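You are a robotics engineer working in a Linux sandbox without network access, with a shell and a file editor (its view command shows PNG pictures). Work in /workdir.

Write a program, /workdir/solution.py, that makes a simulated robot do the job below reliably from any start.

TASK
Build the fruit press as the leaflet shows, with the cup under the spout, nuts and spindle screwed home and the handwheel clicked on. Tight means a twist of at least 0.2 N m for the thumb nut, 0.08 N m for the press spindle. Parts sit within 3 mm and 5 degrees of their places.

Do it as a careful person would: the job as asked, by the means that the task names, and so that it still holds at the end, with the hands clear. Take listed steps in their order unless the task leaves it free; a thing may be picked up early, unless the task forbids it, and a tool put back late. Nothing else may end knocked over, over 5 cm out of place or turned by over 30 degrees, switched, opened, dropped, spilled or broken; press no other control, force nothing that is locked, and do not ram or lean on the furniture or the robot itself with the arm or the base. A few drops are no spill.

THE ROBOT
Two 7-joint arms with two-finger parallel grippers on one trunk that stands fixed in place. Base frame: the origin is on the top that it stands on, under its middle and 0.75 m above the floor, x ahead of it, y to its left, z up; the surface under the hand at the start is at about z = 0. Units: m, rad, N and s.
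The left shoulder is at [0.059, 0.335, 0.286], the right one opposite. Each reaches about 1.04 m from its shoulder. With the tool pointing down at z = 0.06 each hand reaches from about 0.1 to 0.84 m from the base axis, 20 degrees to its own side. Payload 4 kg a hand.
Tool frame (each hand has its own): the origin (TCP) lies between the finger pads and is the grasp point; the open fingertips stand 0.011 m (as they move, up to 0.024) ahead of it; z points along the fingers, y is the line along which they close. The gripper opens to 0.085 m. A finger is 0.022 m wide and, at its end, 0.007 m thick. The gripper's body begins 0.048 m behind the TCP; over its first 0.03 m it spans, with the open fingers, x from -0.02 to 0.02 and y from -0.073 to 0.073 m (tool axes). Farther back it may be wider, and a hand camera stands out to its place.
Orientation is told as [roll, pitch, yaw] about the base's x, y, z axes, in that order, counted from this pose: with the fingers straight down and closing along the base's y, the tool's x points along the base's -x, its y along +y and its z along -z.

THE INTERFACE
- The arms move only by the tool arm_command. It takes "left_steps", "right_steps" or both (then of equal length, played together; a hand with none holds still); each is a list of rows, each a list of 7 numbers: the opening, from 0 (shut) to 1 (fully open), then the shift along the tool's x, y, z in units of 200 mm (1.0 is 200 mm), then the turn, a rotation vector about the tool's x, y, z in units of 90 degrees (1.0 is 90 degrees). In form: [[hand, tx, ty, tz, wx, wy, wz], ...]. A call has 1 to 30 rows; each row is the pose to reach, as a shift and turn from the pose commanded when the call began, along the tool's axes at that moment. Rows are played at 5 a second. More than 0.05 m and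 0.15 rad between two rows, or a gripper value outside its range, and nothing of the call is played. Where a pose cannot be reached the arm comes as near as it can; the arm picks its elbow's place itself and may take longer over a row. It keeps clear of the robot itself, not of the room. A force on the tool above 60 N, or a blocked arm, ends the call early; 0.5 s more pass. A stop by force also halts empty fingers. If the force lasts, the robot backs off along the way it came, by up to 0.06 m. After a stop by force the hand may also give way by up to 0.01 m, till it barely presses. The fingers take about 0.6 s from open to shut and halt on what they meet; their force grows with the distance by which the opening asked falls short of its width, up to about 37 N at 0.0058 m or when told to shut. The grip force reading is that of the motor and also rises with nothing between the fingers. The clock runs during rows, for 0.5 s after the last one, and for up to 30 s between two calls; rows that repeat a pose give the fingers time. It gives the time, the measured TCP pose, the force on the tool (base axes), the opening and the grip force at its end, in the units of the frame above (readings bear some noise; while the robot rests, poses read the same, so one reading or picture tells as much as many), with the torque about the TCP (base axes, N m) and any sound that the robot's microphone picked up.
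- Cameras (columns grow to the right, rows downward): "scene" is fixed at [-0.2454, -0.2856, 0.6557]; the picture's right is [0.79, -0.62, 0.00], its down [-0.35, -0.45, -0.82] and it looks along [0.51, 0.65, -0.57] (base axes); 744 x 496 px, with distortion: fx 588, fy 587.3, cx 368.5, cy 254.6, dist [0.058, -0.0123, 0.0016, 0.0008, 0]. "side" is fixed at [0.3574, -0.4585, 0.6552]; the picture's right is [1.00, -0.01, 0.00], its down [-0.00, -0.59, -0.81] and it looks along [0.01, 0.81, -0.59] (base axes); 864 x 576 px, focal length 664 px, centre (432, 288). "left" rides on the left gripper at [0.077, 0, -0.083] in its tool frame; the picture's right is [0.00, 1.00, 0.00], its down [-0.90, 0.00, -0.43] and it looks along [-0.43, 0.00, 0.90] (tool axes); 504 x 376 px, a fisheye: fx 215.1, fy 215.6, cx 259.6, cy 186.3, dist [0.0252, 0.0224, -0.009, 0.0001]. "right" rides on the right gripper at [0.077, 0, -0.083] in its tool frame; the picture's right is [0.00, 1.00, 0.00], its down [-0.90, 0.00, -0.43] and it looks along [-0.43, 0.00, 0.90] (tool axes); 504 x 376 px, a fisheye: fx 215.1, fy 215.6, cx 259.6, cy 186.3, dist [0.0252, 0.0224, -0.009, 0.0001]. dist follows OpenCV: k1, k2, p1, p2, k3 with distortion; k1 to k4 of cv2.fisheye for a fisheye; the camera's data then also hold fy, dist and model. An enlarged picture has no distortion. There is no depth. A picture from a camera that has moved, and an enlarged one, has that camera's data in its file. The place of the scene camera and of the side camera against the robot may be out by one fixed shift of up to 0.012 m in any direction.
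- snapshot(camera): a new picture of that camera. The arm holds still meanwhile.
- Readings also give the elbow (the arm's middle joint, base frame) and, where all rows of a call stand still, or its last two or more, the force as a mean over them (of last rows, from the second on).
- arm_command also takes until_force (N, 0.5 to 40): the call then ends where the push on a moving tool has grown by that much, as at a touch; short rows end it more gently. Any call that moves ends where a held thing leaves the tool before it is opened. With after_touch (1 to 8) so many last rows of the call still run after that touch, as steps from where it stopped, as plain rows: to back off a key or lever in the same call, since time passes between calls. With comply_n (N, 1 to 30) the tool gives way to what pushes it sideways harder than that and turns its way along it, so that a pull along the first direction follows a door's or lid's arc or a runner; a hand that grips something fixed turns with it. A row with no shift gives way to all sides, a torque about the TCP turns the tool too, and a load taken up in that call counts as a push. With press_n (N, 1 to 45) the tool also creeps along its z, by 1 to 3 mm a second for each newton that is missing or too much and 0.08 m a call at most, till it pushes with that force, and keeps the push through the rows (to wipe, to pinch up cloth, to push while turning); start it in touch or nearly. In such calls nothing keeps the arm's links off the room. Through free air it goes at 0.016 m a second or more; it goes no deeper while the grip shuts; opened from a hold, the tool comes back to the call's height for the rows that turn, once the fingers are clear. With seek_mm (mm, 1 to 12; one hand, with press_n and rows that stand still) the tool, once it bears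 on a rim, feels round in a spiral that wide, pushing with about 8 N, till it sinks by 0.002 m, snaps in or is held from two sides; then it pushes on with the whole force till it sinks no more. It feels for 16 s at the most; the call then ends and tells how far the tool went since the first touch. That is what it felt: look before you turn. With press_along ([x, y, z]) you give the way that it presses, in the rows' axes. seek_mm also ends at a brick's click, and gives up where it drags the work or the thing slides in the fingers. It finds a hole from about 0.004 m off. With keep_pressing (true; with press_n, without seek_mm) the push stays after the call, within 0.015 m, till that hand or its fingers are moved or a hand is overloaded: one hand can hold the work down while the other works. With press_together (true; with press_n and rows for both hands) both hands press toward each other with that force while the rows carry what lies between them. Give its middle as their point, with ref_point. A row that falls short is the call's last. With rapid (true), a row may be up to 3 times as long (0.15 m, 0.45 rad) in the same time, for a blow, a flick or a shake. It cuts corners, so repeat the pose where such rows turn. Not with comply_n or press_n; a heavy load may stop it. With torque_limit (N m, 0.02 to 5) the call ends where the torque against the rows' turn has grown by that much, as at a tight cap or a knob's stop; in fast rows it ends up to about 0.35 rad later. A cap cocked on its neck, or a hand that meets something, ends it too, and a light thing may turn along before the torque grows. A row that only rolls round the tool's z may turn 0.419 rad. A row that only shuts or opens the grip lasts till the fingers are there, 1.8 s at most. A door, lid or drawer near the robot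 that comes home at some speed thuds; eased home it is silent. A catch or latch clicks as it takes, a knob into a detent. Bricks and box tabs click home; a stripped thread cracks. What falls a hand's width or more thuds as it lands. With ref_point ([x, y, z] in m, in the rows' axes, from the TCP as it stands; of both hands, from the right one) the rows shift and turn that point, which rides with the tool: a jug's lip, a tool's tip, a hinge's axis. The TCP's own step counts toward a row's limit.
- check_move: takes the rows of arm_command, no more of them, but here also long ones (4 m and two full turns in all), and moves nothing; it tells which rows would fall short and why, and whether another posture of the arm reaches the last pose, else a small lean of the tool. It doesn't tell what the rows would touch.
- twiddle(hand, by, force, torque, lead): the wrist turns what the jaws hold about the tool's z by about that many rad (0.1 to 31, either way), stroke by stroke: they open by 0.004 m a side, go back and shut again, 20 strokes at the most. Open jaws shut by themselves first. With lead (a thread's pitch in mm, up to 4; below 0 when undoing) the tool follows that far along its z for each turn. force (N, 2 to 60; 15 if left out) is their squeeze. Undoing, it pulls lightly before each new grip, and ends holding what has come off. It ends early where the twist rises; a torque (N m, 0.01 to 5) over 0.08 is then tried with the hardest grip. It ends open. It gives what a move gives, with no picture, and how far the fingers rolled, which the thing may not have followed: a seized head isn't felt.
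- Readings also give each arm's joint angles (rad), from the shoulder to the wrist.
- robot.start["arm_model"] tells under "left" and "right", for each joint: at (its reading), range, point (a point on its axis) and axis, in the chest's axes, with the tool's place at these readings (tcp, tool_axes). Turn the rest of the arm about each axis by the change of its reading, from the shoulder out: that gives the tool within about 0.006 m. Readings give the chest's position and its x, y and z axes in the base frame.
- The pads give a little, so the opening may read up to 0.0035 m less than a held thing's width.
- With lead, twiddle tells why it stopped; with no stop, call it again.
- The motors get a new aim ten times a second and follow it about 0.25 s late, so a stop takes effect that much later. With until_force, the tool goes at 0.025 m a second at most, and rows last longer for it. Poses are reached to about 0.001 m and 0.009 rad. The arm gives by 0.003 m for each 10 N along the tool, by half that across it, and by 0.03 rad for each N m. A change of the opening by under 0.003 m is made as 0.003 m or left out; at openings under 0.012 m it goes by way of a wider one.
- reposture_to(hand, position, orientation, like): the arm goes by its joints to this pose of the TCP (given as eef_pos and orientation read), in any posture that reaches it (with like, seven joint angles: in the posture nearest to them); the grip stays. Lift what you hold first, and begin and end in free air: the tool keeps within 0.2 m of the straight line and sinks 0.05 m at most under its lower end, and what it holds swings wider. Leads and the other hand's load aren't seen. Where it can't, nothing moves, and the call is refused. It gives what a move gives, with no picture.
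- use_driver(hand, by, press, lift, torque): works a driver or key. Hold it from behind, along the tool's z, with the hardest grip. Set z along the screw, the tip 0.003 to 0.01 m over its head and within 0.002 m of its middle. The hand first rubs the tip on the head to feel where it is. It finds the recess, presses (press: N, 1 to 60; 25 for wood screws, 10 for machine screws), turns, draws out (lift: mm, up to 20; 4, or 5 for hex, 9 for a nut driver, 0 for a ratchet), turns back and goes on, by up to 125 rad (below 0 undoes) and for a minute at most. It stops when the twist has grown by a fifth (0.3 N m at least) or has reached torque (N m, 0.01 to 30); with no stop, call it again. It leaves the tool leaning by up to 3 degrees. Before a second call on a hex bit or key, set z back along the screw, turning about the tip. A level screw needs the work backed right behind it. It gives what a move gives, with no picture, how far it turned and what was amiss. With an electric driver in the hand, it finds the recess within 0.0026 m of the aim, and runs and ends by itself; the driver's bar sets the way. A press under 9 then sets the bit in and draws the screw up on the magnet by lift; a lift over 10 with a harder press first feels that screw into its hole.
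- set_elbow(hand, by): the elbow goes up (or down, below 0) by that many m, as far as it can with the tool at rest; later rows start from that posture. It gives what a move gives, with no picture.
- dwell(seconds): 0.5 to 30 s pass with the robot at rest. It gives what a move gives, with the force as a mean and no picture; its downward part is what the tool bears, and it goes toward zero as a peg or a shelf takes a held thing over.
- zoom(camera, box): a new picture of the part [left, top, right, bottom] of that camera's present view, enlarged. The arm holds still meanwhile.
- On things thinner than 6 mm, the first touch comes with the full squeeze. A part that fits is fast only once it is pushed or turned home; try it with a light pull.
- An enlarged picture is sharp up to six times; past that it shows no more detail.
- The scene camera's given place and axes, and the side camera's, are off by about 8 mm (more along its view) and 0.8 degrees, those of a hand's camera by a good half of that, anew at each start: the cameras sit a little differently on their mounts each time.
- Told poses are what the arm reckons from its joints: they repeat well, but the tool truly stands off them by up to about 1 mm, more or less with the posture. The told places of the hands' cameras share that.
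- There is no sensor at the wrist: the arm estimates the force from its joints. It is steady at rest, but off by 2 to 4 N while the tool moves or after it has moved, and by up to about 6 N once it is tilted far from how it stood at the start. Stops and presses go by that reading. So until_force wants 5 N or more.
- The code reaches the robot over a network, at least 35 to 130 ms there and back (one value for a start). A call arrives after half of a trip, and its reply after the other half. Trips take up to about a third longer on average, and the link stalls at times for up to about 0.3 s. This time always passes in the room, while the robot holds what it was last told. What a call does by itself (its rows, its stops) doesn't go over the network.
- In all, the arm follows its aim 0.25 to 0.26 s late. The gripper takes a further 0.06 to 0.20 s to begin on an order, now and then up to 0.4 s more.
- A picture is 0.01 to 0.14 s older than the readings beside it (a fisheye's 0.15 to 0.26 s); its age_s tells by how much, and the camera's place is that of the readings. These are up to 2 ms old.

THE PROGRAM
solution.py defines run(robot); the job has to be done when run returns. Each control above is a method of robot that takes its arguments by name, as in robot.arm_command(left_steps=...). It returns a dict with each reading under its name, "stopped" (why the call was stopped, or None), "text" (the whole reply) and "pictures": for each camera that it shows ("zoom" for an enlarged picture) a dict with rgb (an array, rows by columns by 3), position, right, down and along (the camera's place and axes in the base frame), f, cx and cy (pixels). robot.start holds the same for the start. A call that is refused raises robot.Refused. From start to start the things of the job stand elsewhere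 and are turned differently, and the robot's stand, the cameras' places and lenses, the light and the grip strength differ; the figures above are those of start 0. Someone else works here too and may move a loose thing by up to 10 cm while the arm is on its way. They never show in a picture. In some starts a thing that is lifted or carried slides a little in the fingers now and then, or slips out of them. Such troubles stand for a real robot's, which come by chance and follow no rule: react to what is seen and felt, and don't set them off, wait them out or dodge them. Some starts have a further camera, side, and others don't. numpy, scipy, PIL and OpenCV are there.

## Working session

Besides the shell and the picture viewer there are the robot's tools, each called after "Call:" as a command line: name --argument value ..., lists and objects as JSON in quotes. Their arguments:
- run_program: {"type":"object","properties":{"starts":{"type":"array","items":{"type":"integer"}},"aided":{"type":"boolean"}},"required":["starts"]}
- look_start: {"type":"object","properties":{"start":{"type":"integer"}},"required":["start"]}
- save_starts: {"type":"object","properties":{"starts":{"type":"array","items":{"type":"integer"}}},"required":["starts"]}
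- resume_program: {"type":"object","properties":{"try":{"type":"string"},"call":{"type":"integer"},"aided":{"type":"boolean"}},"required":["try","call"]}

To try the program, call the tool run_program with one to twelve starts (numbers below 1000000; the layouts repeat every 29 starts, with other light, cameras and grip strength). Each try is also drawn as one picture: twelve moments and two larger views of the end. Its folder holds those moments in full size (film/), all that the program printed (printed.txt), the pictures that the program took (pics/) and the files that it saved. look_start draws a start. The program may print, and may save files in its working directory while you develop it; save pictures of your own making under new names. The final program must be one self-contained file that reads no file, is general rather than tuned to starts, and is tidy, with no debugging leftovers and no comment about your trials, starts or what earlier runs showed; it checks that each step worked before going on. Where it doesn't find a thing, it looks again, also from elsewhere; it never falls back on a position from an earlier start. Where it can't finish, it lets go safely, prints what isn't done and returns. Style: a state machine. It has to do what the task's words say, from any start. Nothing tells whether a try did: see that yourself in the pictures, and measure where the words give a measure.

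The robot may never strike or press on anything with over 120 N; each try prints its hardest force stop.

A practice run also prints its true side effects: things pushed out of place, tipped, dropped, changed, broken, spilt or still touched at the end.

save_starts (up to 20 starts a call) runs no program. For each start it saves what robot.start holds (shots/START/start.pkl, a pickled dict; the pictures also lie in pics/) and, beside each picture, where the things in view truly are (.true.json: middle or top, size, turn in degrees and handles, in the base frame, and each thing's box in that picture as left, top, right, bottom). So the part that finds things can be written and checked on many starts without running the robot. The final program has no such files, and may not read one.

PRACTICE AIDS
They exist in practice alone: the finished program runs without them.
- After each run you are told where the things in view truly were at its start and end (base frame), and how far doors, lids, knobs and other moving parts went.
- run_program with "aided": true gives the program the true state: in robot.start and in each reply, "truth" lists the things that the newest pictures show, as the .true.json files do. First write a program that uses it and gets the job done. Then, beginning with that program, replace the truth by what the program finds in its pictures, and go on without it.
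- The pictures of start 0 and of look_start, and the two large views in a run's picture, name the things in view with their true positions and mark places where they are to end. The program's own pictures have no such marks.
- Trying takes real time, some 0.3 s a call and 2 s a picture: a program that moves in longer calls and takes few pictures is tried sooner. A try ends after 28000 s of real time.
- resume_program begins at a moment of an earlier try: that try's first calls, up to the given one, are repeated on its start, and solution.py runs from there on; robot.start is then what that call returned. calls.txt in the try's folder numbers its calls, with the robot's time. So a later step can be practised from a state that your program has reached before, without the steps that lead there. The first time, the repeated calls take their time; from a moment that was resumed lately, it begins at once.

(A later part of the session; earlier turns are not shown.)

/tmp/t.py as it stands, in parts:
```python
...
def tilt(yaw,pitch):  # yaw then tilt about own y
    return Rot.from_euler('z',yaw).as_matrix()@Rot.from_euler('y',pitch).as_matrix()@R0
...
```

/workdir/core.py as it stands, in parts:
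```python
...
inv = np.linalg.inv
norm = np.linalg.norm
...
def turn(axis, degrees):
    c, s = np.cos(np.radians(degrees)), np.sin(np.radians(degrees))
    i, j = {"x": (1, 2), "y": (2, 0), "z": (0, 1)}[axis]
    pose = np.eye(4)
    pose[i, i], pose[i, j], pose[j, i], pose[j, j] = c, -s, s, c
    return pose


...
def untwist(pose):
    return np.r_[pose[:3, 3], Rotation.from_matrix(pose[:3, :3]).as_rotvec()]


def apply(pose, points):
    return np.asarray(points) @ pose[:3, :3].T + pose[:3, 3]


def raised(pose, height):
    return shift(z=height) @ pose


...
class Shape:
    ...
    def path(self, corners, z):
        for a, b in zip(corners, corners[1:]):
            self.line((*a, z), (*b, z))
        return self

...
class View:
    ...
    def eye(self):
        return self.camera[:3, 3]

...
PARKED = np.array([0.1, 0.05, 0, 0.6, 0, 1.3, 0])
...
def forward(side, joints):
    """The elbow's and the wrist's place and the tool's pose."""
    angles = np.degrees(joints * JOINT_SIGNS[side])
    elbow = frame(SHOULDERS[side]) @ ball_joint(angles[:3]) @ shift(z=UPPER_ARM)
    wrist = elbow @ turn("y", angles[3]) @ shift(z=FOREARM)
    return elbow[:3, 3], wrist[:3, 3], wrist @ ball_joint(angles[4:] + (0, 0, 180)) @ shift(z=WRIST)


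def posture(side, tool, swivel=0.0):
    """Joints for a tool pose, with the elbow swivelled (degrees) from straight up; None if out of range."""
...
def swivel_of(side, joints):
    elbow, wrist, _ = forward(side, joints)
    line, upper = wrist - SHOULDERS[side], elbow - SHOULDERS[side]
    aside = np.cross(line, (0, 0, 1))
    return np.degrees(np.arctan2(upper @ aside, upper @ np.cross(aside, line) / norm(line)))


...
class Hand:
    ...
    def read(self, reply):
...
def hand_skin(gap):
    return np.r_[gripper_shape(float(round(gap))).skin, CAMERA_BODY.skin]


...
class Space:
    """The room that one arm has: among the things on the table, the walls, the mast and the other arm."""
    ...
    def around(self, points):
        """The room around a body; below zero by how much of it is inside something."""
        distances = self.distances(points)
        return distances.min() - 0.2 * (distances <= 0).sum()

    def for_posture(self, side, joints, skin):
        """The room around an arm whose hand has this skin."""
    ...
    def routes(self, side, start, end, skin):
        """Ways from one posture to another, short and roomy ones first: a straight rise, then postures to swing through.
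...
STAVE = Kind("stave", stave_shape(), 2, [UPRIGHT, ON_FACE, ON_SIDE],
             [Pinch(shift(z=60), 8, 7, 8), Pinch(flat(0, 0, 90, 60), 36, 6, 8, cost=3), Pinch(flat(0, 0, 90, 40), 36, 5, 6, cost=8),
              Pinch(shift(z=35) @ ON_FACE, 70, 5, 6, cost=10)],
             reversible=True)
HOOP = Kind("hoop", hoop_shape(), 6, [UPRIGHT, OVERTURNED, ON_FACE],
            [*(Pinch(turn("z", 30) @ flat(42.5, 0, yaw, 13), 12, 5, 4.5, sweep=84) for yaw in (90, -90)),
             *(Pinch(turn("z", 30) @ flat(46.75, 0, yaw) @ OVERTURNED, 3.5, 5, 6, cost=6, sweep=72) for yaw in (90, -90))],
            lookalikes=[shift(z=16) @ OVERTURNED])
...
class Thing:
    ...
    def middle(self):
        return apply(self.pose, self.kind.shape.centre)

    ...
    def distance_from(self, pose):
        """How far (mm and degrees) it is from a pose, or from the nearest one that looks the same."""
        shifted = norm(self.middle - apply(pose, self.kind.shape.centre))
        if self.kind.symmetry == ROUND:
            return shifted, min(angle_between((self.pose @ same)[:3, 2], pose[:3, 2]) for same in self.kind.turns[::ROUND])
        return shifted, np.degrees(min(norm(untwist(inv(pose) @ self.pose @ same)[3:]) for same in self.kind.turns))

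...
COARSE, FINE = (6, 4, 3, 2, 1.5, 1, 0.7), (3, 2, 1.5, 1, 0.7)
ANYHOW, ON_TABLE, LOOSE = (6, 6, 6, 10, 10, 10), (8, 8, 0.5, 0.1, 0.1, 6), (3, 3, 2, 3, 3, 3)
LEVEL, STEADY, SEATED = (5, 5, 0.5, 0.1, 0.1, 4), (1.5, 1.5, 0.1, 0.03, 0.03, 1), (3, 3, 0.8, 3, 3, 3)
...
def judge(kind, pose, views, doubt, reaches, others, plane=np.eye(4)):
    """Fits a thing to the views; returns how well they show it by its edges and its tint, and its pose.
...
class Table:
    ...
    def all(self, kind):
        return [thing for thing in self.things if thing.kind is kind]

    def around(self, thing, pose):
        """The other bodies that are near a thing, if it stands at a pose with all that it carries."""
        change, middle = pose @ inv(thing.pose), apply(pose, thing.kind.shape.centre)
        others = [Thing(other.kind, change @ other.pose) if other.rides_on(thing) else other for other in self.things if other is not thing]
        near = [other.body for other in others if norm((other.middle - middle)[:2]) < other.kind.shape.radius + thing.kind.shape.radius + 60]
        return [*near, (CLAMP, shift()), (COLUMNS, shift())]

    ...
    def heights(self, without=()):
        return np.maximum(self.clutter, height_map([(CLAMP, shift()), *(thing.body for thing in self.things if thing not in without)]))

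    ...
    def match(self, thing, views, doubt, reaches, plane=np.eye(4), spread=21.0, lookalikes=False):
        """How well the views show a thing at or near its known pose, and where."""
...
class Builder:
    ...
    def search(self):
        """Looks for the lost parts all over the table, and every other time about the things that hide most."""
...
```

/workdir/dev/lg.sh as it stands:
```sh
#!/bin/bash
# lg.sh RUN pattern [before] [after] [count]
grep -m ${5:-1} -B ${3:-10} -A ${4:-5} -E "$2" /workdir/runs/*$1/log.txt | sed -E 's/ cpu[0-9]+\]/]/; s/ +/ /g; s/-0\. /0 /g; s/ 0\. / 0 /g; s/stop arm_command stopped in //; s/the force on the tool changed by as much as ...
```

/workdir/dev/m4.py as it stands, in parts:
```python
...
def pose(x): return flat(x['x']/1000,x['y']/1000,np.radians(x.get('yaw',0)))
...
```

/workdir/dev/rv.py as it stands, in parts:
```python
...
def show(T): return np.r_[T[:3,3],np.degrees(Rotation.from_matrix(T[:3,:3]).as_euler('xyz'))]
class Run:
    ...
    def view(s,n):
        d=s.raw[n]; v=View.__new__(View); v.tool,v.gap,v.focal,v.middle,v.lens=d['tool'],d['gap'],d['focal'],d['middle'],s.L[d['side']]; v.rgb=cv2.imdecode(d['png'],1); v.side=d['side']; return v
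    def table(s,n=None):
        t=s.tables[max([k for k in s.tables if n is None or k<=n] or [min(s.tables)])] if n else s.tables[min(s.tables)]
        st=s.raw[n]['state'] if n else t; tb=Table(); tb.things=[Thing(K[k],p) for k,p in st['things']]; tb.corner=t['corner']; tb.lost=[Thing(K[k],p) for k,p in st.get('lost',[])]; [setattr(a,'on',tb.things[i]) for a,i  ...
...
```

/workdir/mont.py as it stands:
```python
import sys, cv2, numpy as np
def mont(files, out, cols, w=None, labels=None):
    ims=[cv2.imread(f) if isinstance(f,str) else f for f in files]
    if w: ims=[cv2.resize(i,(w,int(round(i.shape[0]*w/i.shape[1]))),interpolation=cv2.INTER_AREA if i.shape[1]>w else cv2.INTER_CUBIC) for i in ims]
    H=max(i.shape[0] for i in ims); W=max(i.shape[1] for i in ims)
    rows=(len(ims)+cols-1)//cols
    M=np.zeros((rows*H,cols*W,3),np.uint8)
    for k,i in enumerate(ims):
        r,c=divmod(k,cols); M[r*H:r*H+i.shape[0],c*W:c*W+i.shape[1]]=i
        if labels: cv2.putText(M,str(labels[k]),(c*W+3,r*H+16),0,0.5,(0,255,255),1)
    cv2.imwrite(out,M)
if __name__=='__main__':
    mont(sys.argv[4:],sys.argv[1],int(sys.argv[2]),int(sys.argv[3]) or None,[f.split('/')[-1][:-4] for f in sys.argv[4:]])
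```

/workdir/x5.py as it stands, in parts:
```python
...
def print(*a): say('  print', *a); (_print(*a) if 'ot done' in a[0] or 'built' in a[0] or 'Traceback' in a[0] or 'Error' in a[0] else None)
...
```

View /workdir/tmp/m.png

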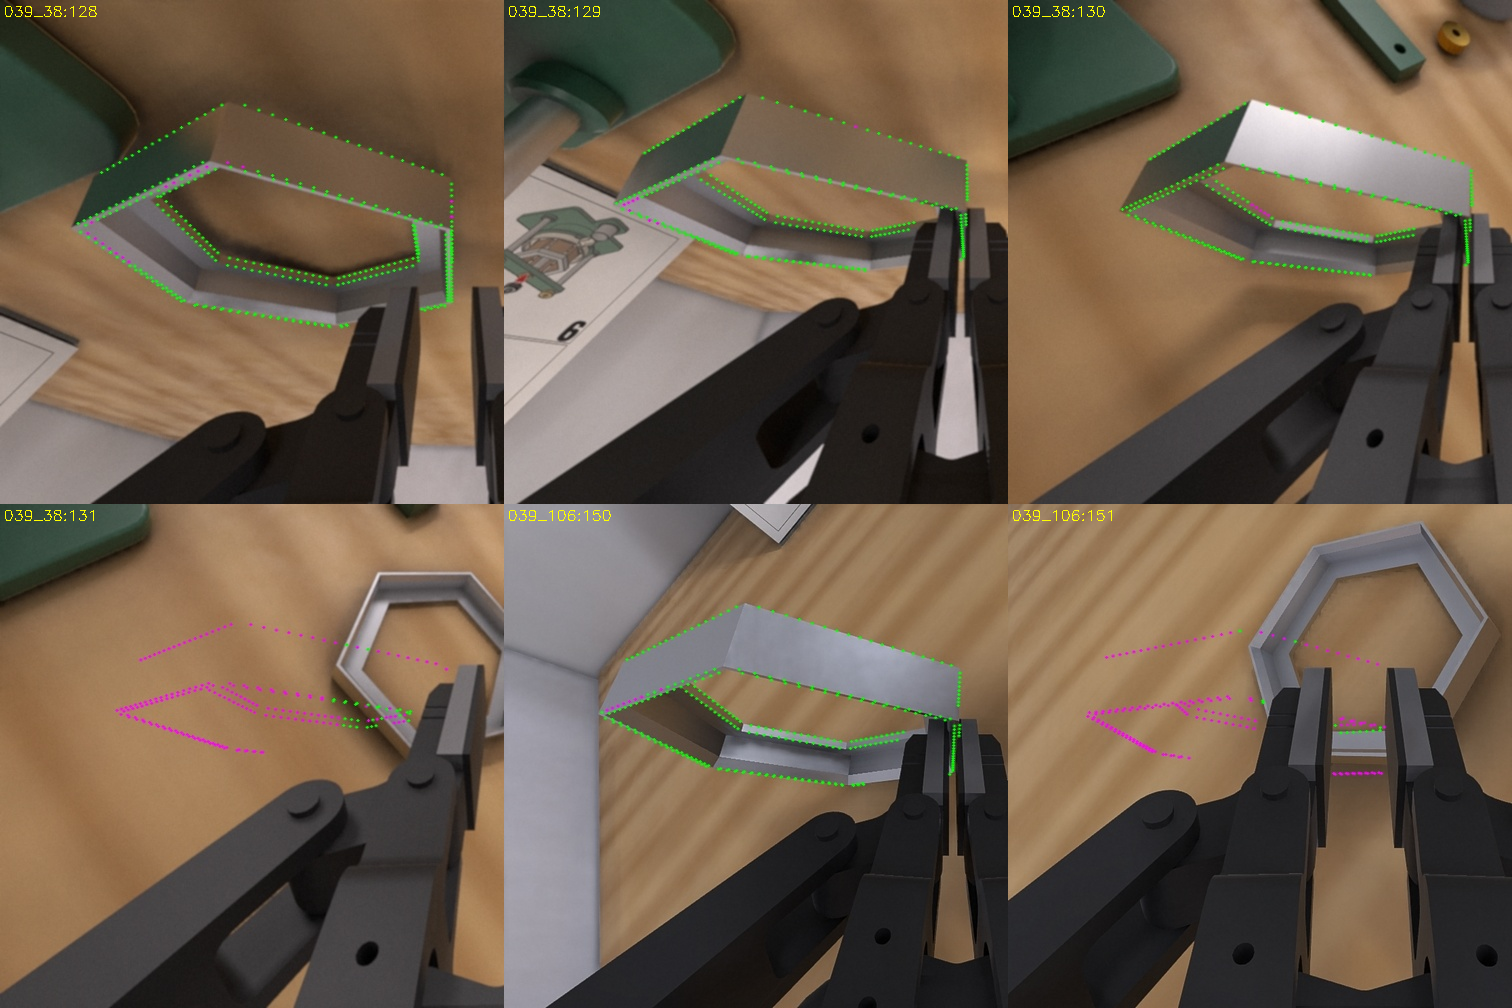

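```bash
cd /workdir; export OMP_NUM_THREADS=1 OPENCV_FOR_THREADS_NUM=1; bash dev/lg.sh 039_start99 "adopt True hoop 0.83" 14 0; cat > tmp/t7.py <<'E'
import re,glob,numpy as np,collections
np.set_printoptions(precision=1,suppress=True,linewidth=200)
C=collections.defaultdict(list); M=collections.defaultdict(list)
for d in sorted(glob.glob('/workdir/runs/03[026]_*')):
    L=open(d+'/log.txt').read().split('\n'); state=''; final=True; slipped=False
    for l in L:
        m=re.match(r'\[[^]]*\] ([A-Z_]+) ',l)
        if m: state=m[1]
        if ' plan ' in l: final='RELAY' not in l
        m=re.search(r' v(\d+) (measure|many) (\w+) (OK|FAIL) ([\d.]+).* d \[(.*)\] -> \[(.*)\]',l)
        if not m: continue
        dd=np.array(m[6].split(),float); p=np.array(m[7].split(),float)
        row=(float(m[5]),np.hypot(*dd[:2]),dd[2],np.hypot(*dd[3:5]),abs(dd[5]),d[-11:]+':'+m[1])
        if state=='CHECK' and final: C[m[3]].append(row)
        if m[2]=='many' and (p[2]>10 or m[3]=='stand'): M[m[3]].append(row)
for name,D in (('CHECK',C),('REVIEW',M)):
    print(name,'merit(min,5%,med) lateral(95,max) z(min,max) tilt(95,max) yaw(max)')
    for k,r in D.items():
        a=np.array([x[:5] for x in r]); print(' ',k,len(a),np.percentile(a[:,0],[0,5,50]).round(2).tolist(),np.percentile(a[:,1],[95,100]),np.percentile(a[:,2],[0,5,95,100]),np.percentile(a[:,3],[95,100]),a[:,4].max())
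E
python3 tmp/t7.py; python3 dev/rv.py 039_start99 r134 r135 r136 143 144 r144
```

```text
[841 c478] EXC Slipped injected
[841 c478] print carry: injected
[841 c478] RECOVER hoop right 
[843 c479] CHOOSE hoop right 
[843 c479] REVIEW hoop right [332.7 116.6 90. ]
[874 c489] views [134, 135, 136]
[874 c489] v136 many stand OK 0.84 d [-0.4 -0.4 -0.2 -0.1 0.1 0.1] -> [341.4 44.5 -0.1 -0.1 0.1 -93.6]
[874 c489] v136 many stave OK 0.89 d [ 0.7 2.3 0 2.7 -0.1 0.1] -> [305.8 45.1 64. 2.7 -0.1 -93.8]
[874 c489] v136 many stave OK 0.58 (0.58 0.62 of 1) d [ 0.1 -4.2 -1.3 -4. 0.5 0.2] -> [ 323.7 82.4 62.7 -4. 0.5 -153.8]
[874 c489] v136 many stave OK 0.89 d [-1.5 -1.1 -0.2 -0.5 0.2 0.4] -> [319. 10.3 63.8 -0.5 0.2 -33.5]
[874 c489] v136 many stave OK 0.95 d [ 1.5 -2. -0.5 -1.4 -0.5 -0.2] -> [364.9 78.4 63.5 -1.4 -0.5 145.8]
[874 c489] v136 many stave OK 0.95 d [-0.4 0.3 -1. 0.3 -0.3 0.2] -> [359.8 7.8 63. 0.3 -0.3 26.2]
[874 c489] v136 many stave OK 0.92 d [ 1.3 0.6 -0.8 0.5 -0.4 0.4] -> [381.9 41.8 63.2 0.5 -0.4 86.5]
[874 c489] v136 many pan OK 0.91 d [-0.1 -0.7 0 -0.2 0.4 0.1] -> [342.3 43.3 60. -0.2 0.4 -93.9]
[874 c489] adopt True hoop 0.83 [213.5 154.3 0.5 0 0 56.3] next ['0.44', '0.43']
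CHECK merit(min,5%,med) lateral(95,max) z(min,max) tilt(95,max) yaw(max)
  cup 30 [0.88, 0.96, 0.99] [0.7 1. ] [-0.3 -0.2 -0.   0.1] [0.4 0.4] 0.0
  pan 30 [0.91, 0.94, 0.98] [1.9 2. ] [-0.8 -0.5  0.1  0.2] [0.4 0.6] 1.9
  stave 180 [0.74, 0.84, 0.97] [1.4 2.9] [-0.2 -0.1  0.   0.1] [1.2 2.3] 2.0
  hoop 30 [0.94, 0.97, 1.0] [1.2 1.6] [-0.6 -0.4  0.   0.1] [0.7 0.9] 0.4
  plunger 32 [0.91, 0.95, 0.99] [1.7 2. ] [-0.2 -0.1  0.   0.1] [0.9 1.2] 0.0
  yoke 31 [0.84, 0.89, 0.94] [0.9 1.3] [-0.7 -0.6 -0.2 -0.1] [1.  1.2] 0.4
  nut 61 [0.82, 0.84, 0.9] [0.9 1.2] [-0.1 -0.1  0.   0. ] [0.4 0.6] 0.0
  spindle 29 [0.84, 0.96, 0.99] [0.8 1.3] [-0.4 -0.2 -0.1 -0.1] [0.9 0.9] 0.0
  handwheel 29 [0.86, 0.91, 0.97] [1.3 1.4] [-0.1 -0.1 -0.   0. ] [0.9 1. ] 0.0
REVIEW merit(min,5%,med) lateral(95,max) z(min,max) tilt(95,max) yaw(max)
  stand 200 [0.45, 0.82, 0.89] [1.9 3. ] [-1.3 -0.8  0.4  1.4] [0.2 0.3] 0.9
  pan 75 [0.73, 0.79, 0.88] [2.5 4.2] [-2.2 -1.5  0.4  0.8] [0.9 4.6] 1.7
  stave 305 [0.15, 0.68, 0.9] [3.  5.6] [-2.8 -2.1  1.6  6.2] [2.9 5.9] 4.7
  cup 81 [0.1, 0.87, 0.97] [2.5 3.6] [-2.9 -1.8  0.3  1.1] [1.8 4.4] 0.1
  spindle 28 [0.7, 0.71, 0.77] [2.9 3.2] [-2.8 -1.9  2.2  2.6] [3.6 5.6] 0.1
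  hoop 43 [0.79, 0.84, 0.95] [3.1 3.5] [-2.2 -1.7 -0.   0.1] [0.8 1.5] 1.1
  plunger 36 [0.79, 0.82, 0.89] [3.2 3.4] [-2.6 -2.4 -0.5  0.6] [1.2 1.4] 0.0
  yoke 32 [0.85, 0.92, 0.96] [1.2 3.2] [-1.7 -1.2  0.3  1.6] [1.4 1.6] 0.2
  handwheel 31 [0.83, 0.9, 0.95] [1.1 3.3] [-1.1 -0.9  0.3  0.9] [0.7 0.8] 0.0
  nut 62 [0.75, 0.82, 0.97] [2.1 4.2] [-1.9 -1.5 -0.3  0.1] [0.9 1.2] 0.0
```

View /workdir/tmp/m.png

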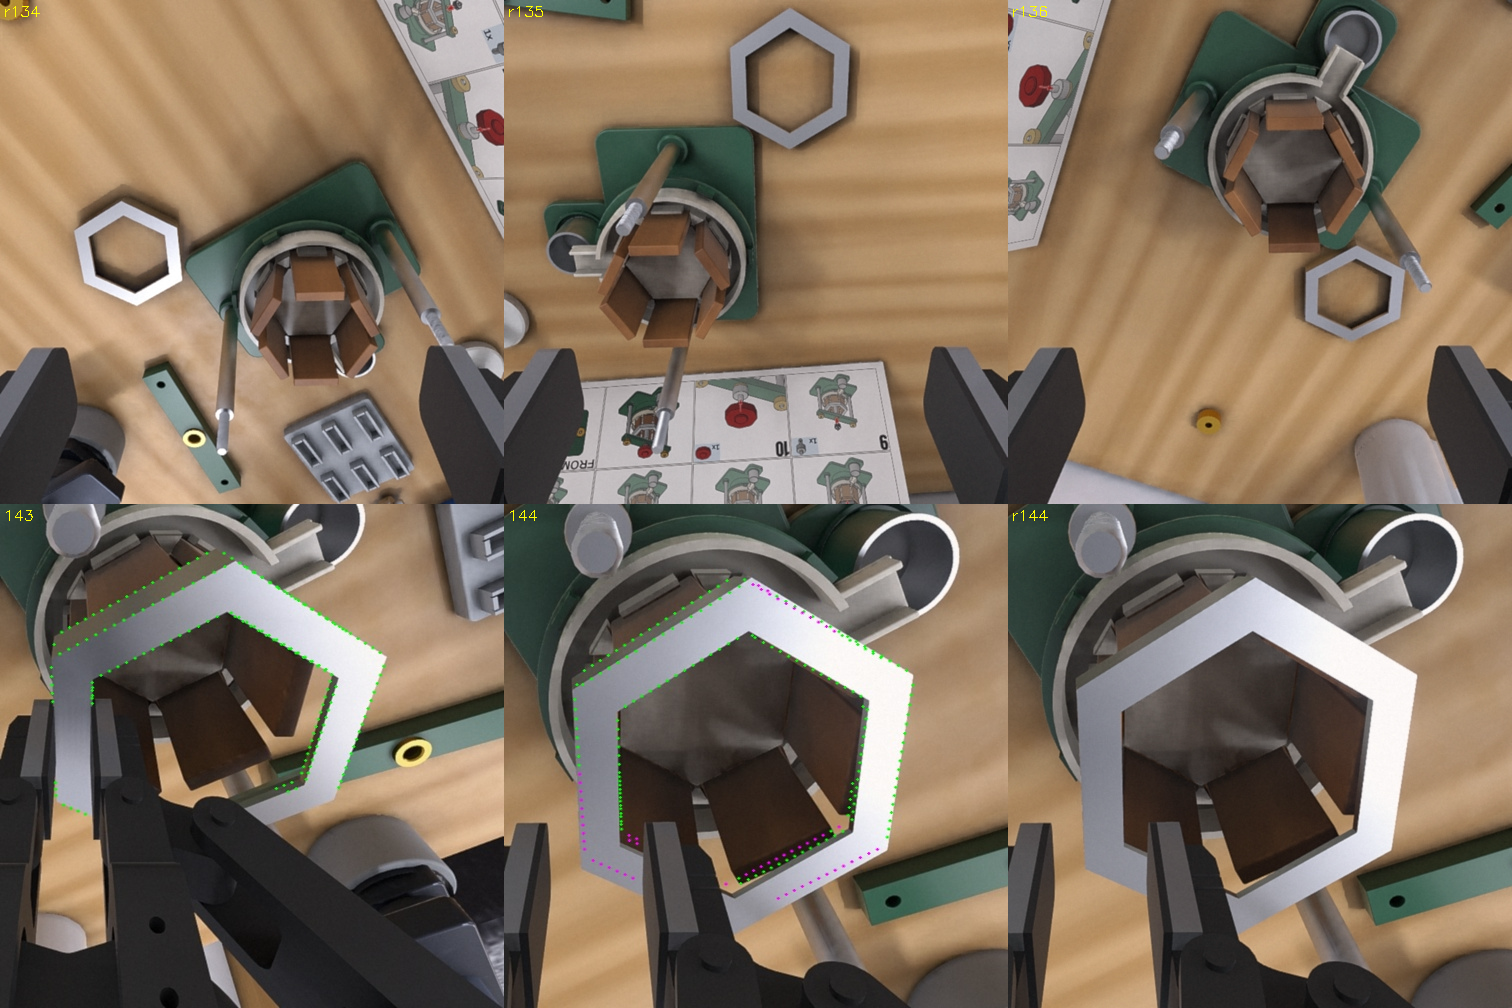

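```bash
cd /workdir; export OMP_NUM_THREADS=1 OPENCV_FOR_THREADS_NUM=1; cat > tmp/t8.py <<'E'
import sys; sys.path.insert(0,'/workdir/dev')
from rv import *
def df(A,B):
    d=untwist(inv(A)@B); return np.r_[d[:3],np.degrees(d[3:])]
R=Run('039_start99'); tb=R.table(136); views=[R.view(n) for n in (134,135,136)]
print([ (o['centre'],o.get('tilt')) for o in R.raw[136]['truth'] if 'stave' in o['name']], [ (o['centre'],o.get('tilt')) for o in R.raw[144]['truth'] if 'hoop' in o['name']])
s=min(tb.all(STAVE),key=lambda s:norm(s.middle[:2]-(325,80))); o=tb.around(s,s.pose)
for doubt in (LOOSE,ANYHOW):
  for ch in (np.eye(4),*[turn(a,l) for a in 'xy' for l in (10,-10)]):
    m,p=judge(STAVE,s.pose@ch,views,doubt,COARSE,o); print('%.2f'%m,df(s.pose,p),np.round(s.distance_from(p),1))
tb=R.table(144); h=tb.all(HOOP)[0] ; v=R.view(144); o=tb.around(h,h.pose)
for doubt in (SEATED,LOOSE,ANYHOW):
  for ch in (np.eye(4),*[turn(a,l) for a in 'xy' for l in (10,-10)]):
    m,p=judge(HOOP,h.pose@ch,[v],doubt,COARSE,o); print('%.2f'%m,df(h.pose,p),np.round(h.distance_from(p),1))
E
python3 tmp/t8.py; python3 - <<'E'
import re,glob,numpy as np
for d in sorted(glob.glob('/workdir/runs/03[026]_*')):
    for l in open(d+'/log.txt'):
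        m=re.search(r' v(\d+) (many) (\w+) (OK|FAIL) ([\d.]+).* d \[(.*)\] -> \[(.*)\]',l)
        if not m: continue
        dd=np.array(m[6].split(),float); p=np.array(m[7].split(),float)
        if p[2]>10 and (np.linalg.norm(dd[:3])>4.2 or np.hypot(*dd[3:5])>3.8 or float(m[5])<0.62): print(d[-11:],m[1],m[3],m[5],dd.tolist(),p[2])
E
```

```text
[([0.365, 0.076, 0.099], 0), ([0.32, 0.011, 0.099], 0), ([0.303, 0.046, 0.099], 0), ([0.36, 0.007, 0.099], 0), ([0.383, 0.04, 0.099], 0), ([0.324, 0.082, 0.099], 6)] [([0.344, 0.043, 0.135], 8)]
0.59 [ 0.07 -4.3  -1.26 -4.04  0.57  0.19] [2.3 4.1]
0.90 [ 0.53 -1.72 -1.13  4.6   0.14  0.15] [4.7 4.6]
0.42 [  1.62  -1.5    2.35 -11.49  -4.43  -0.68] [ 5.8 12.3]
0.49 [-0.73 -1.49  1.53 -0.86 12.69  2.9 ] [ 7. 13.]
0.48 [  3.01  -2.18   0.18  -2.   -11.79  -2.12] [ 4.2 12.1]
0.59 [ 0.08 -4.41 -1.37 -4.14  0.57  0.23] [2.4 4.2]
0.90 [ 0.58 -1.89 -1.16  4.42  0.09  0.13] [4.8 4.4]
0.43 [  1.87  -1.65   4.15 -10.81  -5.01  -1.06] [ 6.1 12. ]
0.48 [-1.03 -1.42  2.21 -0.62 13.4   3.48] [ 7.2 13.9]
0.50 [  3.71  -2.12  -0.08  -2.03 -13.98  -1.43] [ 4.9 14.2]
0.74 [-2.13  1.59  0.35  2.97  1.53  2.4 ] [2.3 4.1]
0.63 [-3.29  2.77  0.44  8.1   2.79  0.8 ] [3.3 8.6]
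0.67 [-1.94  0.23 -0.09 -3.21  2.88  3.38] [1.7 5.5]
0.79 [-2.4   1.4   0.17  3.07 10.71  2.13] [ 1.4 11.3]
0.70 [ 0.98  0.59 -0.24  0.77 -4.96  1.25] [0.6 5.2]
0.96 [-1.5   2.23  3.07  6.67  0.96  1.53] [3.6 6.9]
1.00 [-1.3   2.53  3.9   8.4   0.49  1.2 ] [4.2 8.5]
0.75 [-1.76 -0.05  0.38 -1.54  1.85  2.5 ] [1.6 3.5]
0.74 [-2.34  1.27  0.58  2.8  10.96  2.16] [ 1.3 11.5]
0.67 [ 0.62  0.65  0.5   0.68 -5.52  1.23] [0.7 5.7]
0.98 [-0.69  2.25  5.05  8.06  0.12  1.32] [5.1 8.2]
0.98 [-0.68  2.25  5.08  8.09  0.11  1.31] [5.2 8.2]
0.98 [-0.69  2.25  5.05  8.03  0.12  1.33] [5.1 8.1]
0.98 [-0.68  2.25  5.08  8.05  0.14  1.32] [5.2 8.2]
0.98 [-0.69  2.26  5.04  8.06  0.1   1.32] [5.1 8.2]
030_start11 123 spindle 0.80 [-1.5, 1.5, -1.5, 4.4, 3.4, -0.0] 15.5
030_start11 142 stave 0.57 [0.5, -1.5, 1.0, 1.3, 0.1, -0.0] 64.9
030_start13 141 stave 0.63 [-2.7, 2.2, 0.8, 2.3, 4.4, 0.4] 64.7
030_start13 141 spindle 0.87 [-0.0, 3.0, -1.6, 3.8, 1.3, -0.0] 14.0
030_start15 239 stave 0.61 [1.2, 0.3, -0.1, 0.3, -1.6, 0.2] 63.9
030_start16 234 stave 0.54 [-0.6, -0.3, 0.2, 0.8, -0.0, -0.1] 64.1
030_start16 234 stave 0.47 [-3.6, 1.9, 0.9, -0.2, 3.6, -2.8] 64.8
030_start17 134 stave 0.56 [-0.6, -2.1, 6.2, 0.3, 0.1, -2.3] 70.2
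030_start18 146 stave 0.84 [0.0, 2.9, 1.2, 3.9, -0.9, 0.7] 65.2
/030_start5 237 stave 0.52 [-2.0, 0.4, -0.1, -0.4, 1.0, -1.7] 63.9
/030_start5 237 nut 0.75 [-3.2, 2.7, -0.6, -0.2, -0.4, 0.0] 181.4
032_start19 180 cup 0.10 [-1.7, -0.6, 1.0, 0.4, -0.0, 0.0] 15.0
032_start19 222 cup 0.51 [-0.4, 0.5, 0.1, 2.3, 1.7, -0.0] 21.4
032_start32 230 stave 0.75 [0.9, 4.2, 1.6, 4.2, 0.3, 0.4] 65.6
032_start35 120 stave 0.94 [-0.4, 4.3, -1.0, 3.5, 0.2, 0.3] 63.0
032_start35 125 cup 0.95 [-0.3, 1.8, 0.3, 4.3, -0.7, -0.1] 14.3
036_start46 134 stave 0.77 [-0.2, -3.1, 0.2, -3.8, 1.7, -0.6] 64.1
036_start61 233 stave 0.60 [0.6, 2.3, 0.1, 1.2, 2.2, 2.1] 64.2
036_start61 236 pan 0.77 [-2.9, 3.0, 0.8, 2.7, 3.7, -1.0] 60.8
036_start61 236 stave 0.90 [2.6, -5.0, 0.0, -2.0, -1.2, 3.2] 64.1
036_start61 236 stave 0.72 [-1.2, -0.9, 0.1, -0.5, 5.9, -1.2] 63.4
036_start61 239 stave 0.54 [-2.5, 0.1, -0.6, 2.1, -0.8, 0.6] 63.0
036_start61 338 stave 0.15 [1.5, 2.2, 0.8, 5.2, -1.1, -1.4] 16.5
036_start68 145 stave 0.80 [3.3, 3.1, 2.3, 2.9, -1.5, 0.7] 66.2
036_start72 225 stave 0.92 [-1.7, 2.7, 1.8, 4.3, 0.6, -0.7] 65.7
```

```bash
cd /workdir; python3 - <<'E'
import re,glob,numpy as np
np.set_printoptions(precision=1,suppress=True,linewidth=200)
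rows=[]
for d in sorted(glob.glob('/workdir/runs/03[0-9]_*')):
    bound=False
    for l in open(d+'/log.txt'):
        if 'print hoop:' in l: bound=True
        m=re.search(r' v(\d+) (many) (stave) (OK|FAIL) ([\d.]+).* d \[(.*)\] -> \[(.*)\]',l)
        if not m or bound: continue
        dd=np.array(m[6].split(),float); p=np.array(m[7].split(),float)
        if p[2]<50: continue
        r=np.radians(dd[3:]); at=lambda z: np.linalg.norm((dd[:3]+np.cross(r,(0,0,z)))[:2])
        rows.append((at(70),at(35),float(m[5]),np.hypot(*dd[3:5]),d[-11:]+':'+m[1]))
rows.sort(reverse=True); a=np.array([r[:4] for r in rows]); print(len(a),np.percentile(a,[50,90,97],axis=0))
for r in rows[:32]: print('top %.1f mid %.1f merit %.2f tilt %.1f %s'%r)
E
```

```text
617 [[0.8 0.9 0.9 0.6]
 [1.7 1.8 1.  1.4]
 [2.3 2.4 1.  2.2]]
top 4.0 mid 2.0 merit 0.57 tilt 3.4 38_start101:132
top 3.9 mid 3.5 merit 0.83 tilt 0.9 38_start101:132
top 3.9 mid 2.8 merit 0.57 tilt 1.8 /037_start5:100
top 3.5 mid 3.5 merit 0.94 tilt 0.5 38_start101:132
top 3.4 mid 3.3 merit 0.89 tilt 1.4 38_start101:132
top 3.1 mid 2.4 merit 0.88 tilt 1.3 /037_start5:151
top 2.8 mid 2.5 merit 0.86 tilt 2.8 039_start38:126
top 2.8 mid 2.3 merit 0.93 tilt 0.9 38_start101:138
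top 2.8 mid 2.6 merit 0.93 tilt 0.5 038_start88:134
top 2.8 mid 3.0 merit 0.92 tilt 0.4 034_start48:197
top 2.7 mid 2.7 merit 0.91 tilt 0.2 038_start88:134
top 2.6 mid 2.4 merit 0.93 tilt 0.6 38_start101:138
top 2.5 mid 2.8 merit 0.81 tilt 0.6 038_start94:114
top 2.5 mid 2.4 merit 0.95 tilt 0.8 036_start44:120
top 2.4 mid 2.1 merit 0.93 tilt 0.8 036_start44:120
top 2.4 mid 2.4 merit 0.87 tilt 0.6 038_start88:134
top 2.4 mid 1.9 merit 0.98 tilt 0.8 039_start32:120
top 2.3 mid 2.4 merit 0.89 tilt 1.3 039_start32:126
top 2.3 mid 2.2 merit 0.91 tilt 0.8 034_start48:238
top 2.3 mid 2.5 merit 0.98 tilt 0.5 /037_start5:151
top 2.3 mid 2.4 merit 0.94 tilt 0.4 034_start39:157
top 2.3 mid 2.1 merit 0.96 tilt 1.0 039_start38:126
top 2.2 mid 2.0 merit 0.88 tilt 0.5 039_start32:120
top 2.2 mid 1.7 merit 0.67 tilt 3.2 034_start45:93
top 2.2 mid 2.8 merit 0.85 tilt 2.5 038_start94:114
top 2.2 mid 2.8 merit 0.94 tilt 1.2 038_start88:134
top 2.2 mid 1.3 merit 0.82 tilt 1.8 /037_start5:100
top 2.1 mid 1.4 merit 0.88 tilt 1.2 /037_start5:100
top 2.1 mid 2.3 merit 0.94 tilt 0.3 /037_start5:151
top 2.1 mid 1.9 merit 0.95 tilt 0.4 039_start32:126
top 2.1 mid 2.1 merit 0.89 tilt 1.2 034_start39:157
top 2.1 mid 2.2 merit 0.95 tilt 0.4 036_start44:120
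```

```bash
cd /workdir; export OMP_NUM_THREADS=1 OPENCV_FOR_THREADS_NUM=1; bash dev/lg.sh 039_start59 "v54 measure" 0 22 | cut -c1-150; cat > tmp/t9.py <<'E'
import sys; sys.path.insert(0,'/workdir/dev')
from rv import *
R=Run('039_start59')
for n in (56,57,58,60,63):
    if n not in R.raw: continue
    tb=R.table(n); st=R.raw[n]['state']; side=R.raw[n]['side']; J=st['joints'][side]; h=tb.all(HOOP)[0]; tool=forward(side,J)[2]
    skin=np.r_[hand_skin(R.raw[n]['gap']),apply(inv(tool)@h.pose,HOOP.shape.skin)]
    sp=Space(tb.heights(without=[h]),tb.corner,st['joints'])
    print(n,side,J,show(tool),'room %.1f'%sp.for_posture(side,J,skin),'swivel %.0f'%swivel_of(side,J))
    for hh in (50,100,160):
        l=posture(side,raised(tool,hh),swivel_of(side,J)); print('   ',hh,l, l is not None and round(sp.for_posture(side,l,skin),1))
    print('   to park',next(sp.routes(side,J,PARKED,skin),None))
E
python3 tmp/t9.py
```

```text
[264 c112] v54 measure hoop OK 0.95 (0.95 0.54 of 1) d [-0.1 -3.2 0.1 0 0 0 ] -> [ 56.4 170.6 0.1 0 0 82.4]
[264 c112] GRIP cup left 
[273 c118] v55 measure hoop OK 0.79 (0.79 0.79 of 6) d [-0.1 -0.2 0.1 0 0 0 ] -> [ 56.5 170.4 0.2 0 0 82.3]
[286 c126] CARRY cup left 
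[286 c127] v56 held hoop OK 0.94 d [-0.2 0.2 0.3 -0.2 0.2 0 ] -> [ 55.7 170.2 34.7 -0.4 -0.2 82.5]
[286 c127] EXC Setback the hand has no room where it is to go
[286 c127] print carry: the hand has no room where it is to go
[286 c127] RECOVER cup left 
[290 c128] CARRY cup left 
[290 c129] v57 held hoop OK 0.93 d [-0.2 0.3 0.3 -0.2 0.1 0 ] -> [ 55.9 170.2 75.1 -0.4 -0.2 82.5]
[290 c129] EXC Setback the hand has no room where it is to go
[290 c129] print carry: the hand has no room where it is to go
[290 c129] RECOVER cup left 
[293 c130] CARRY cup left 
[293 c131] v58 held hoop OK 0.93 d [-0.3 0.5 0.3 -0.2 0.2 0.1] -> [ 55.7 170.7 115. -0.4 -0.1 82.5]
[293 c131] EXC Setback the hand has no room where it is to go
[293 c131] print carry: the hand has no room where it is to go
[293 c131] RECOVER cup left 
[297 c132] CARRY cup left 
[297 c133] v59 held hoop OK 0.93 d [-0.2 0.2 0.3 -0.2 0.2 0.1] -> [ 56.3 170.7 155.6 -0.4 -0.1 82.5]
[297 c133] EXC Setback the hand has no room where it is to go
[297 c133] print carry: the hand has no room where it is to go
[297 c133] RECOVER cup left 
56 left [2.45 0.79 0.04 2.27 0.28 0.91 0.07] [  28.69  204.03   61.65  179.73   48.06 -157.69] room 12.6 swivel 2
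    50 [2.46 0.64 0.05 2.27 0.25 1.06 0.13] 29.0
    100 [2.47 0.49 0.06 2.24 0.24 1.23 0.17] 29.0
    160 [2.49 0.34 0.09 2.17 0.23 1.44 0.23] 29.0
   to park None
57 left [2.46 0.67 0.05 2.27 0.26 1.03 0.12] [  27.92  203.28  101.3   179.77   47.86 -157.73] room 29.0 swivel 2
    50 [2.46 0.52 0.06 2.24 0.24 1.19 0.16] 29.0
    100 [2.48 0.39 0.08 2.2  0.23 1.37 0.21] 29.0
    160 [2.51 0.25 0.11 2.11 0.23 1.58 0.26] 29.0
   to park None
58 left [2.44 0.55 0.03 2.25 0.25 1.16 0.14] [  27.97  203.48  141.19  179.77   47.84 -157.75] room 29.0 swivel 1
    50 [2.45 0.41 0.04 2.21 0.24 1.33 0.19] 29.0
    100 [2.46 0.29 0.05 2.15 0.24 1.51 0.23] 29.0
    160 [2.49 0.18 0.08 2.04 0.24 1.72 0.28] 29.0
   to park None
60 left [2.45 0.34 0.04 2.17 0.24 1.44 0.21] [  28.24  203.7   221.89  179.8    47.94 -157.76] room 29.0 swivel 1
    50 [2.46 0.23 0.05 2.1  0.24 1.62 0.25] 29.0
    100 [2.48 0.15 0.07 2.   0.25 1.79 0.29] 29.0
    160 [2.53 0.08 0.12 1.87 0.26 1.99 0.35] 29.0
   to park None
63 left [2.43 0.18 0.01 2.04 0.24 1.72 0.27] [  27.32  203.39  301.6   179.86   47.87 -157.69] room 29.0 swivel 0
    50 [2.43 0.11 0.01 1.94 0.25 1.89 0.31] 29.0
    100 None False
    160 None False
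   to park None
```

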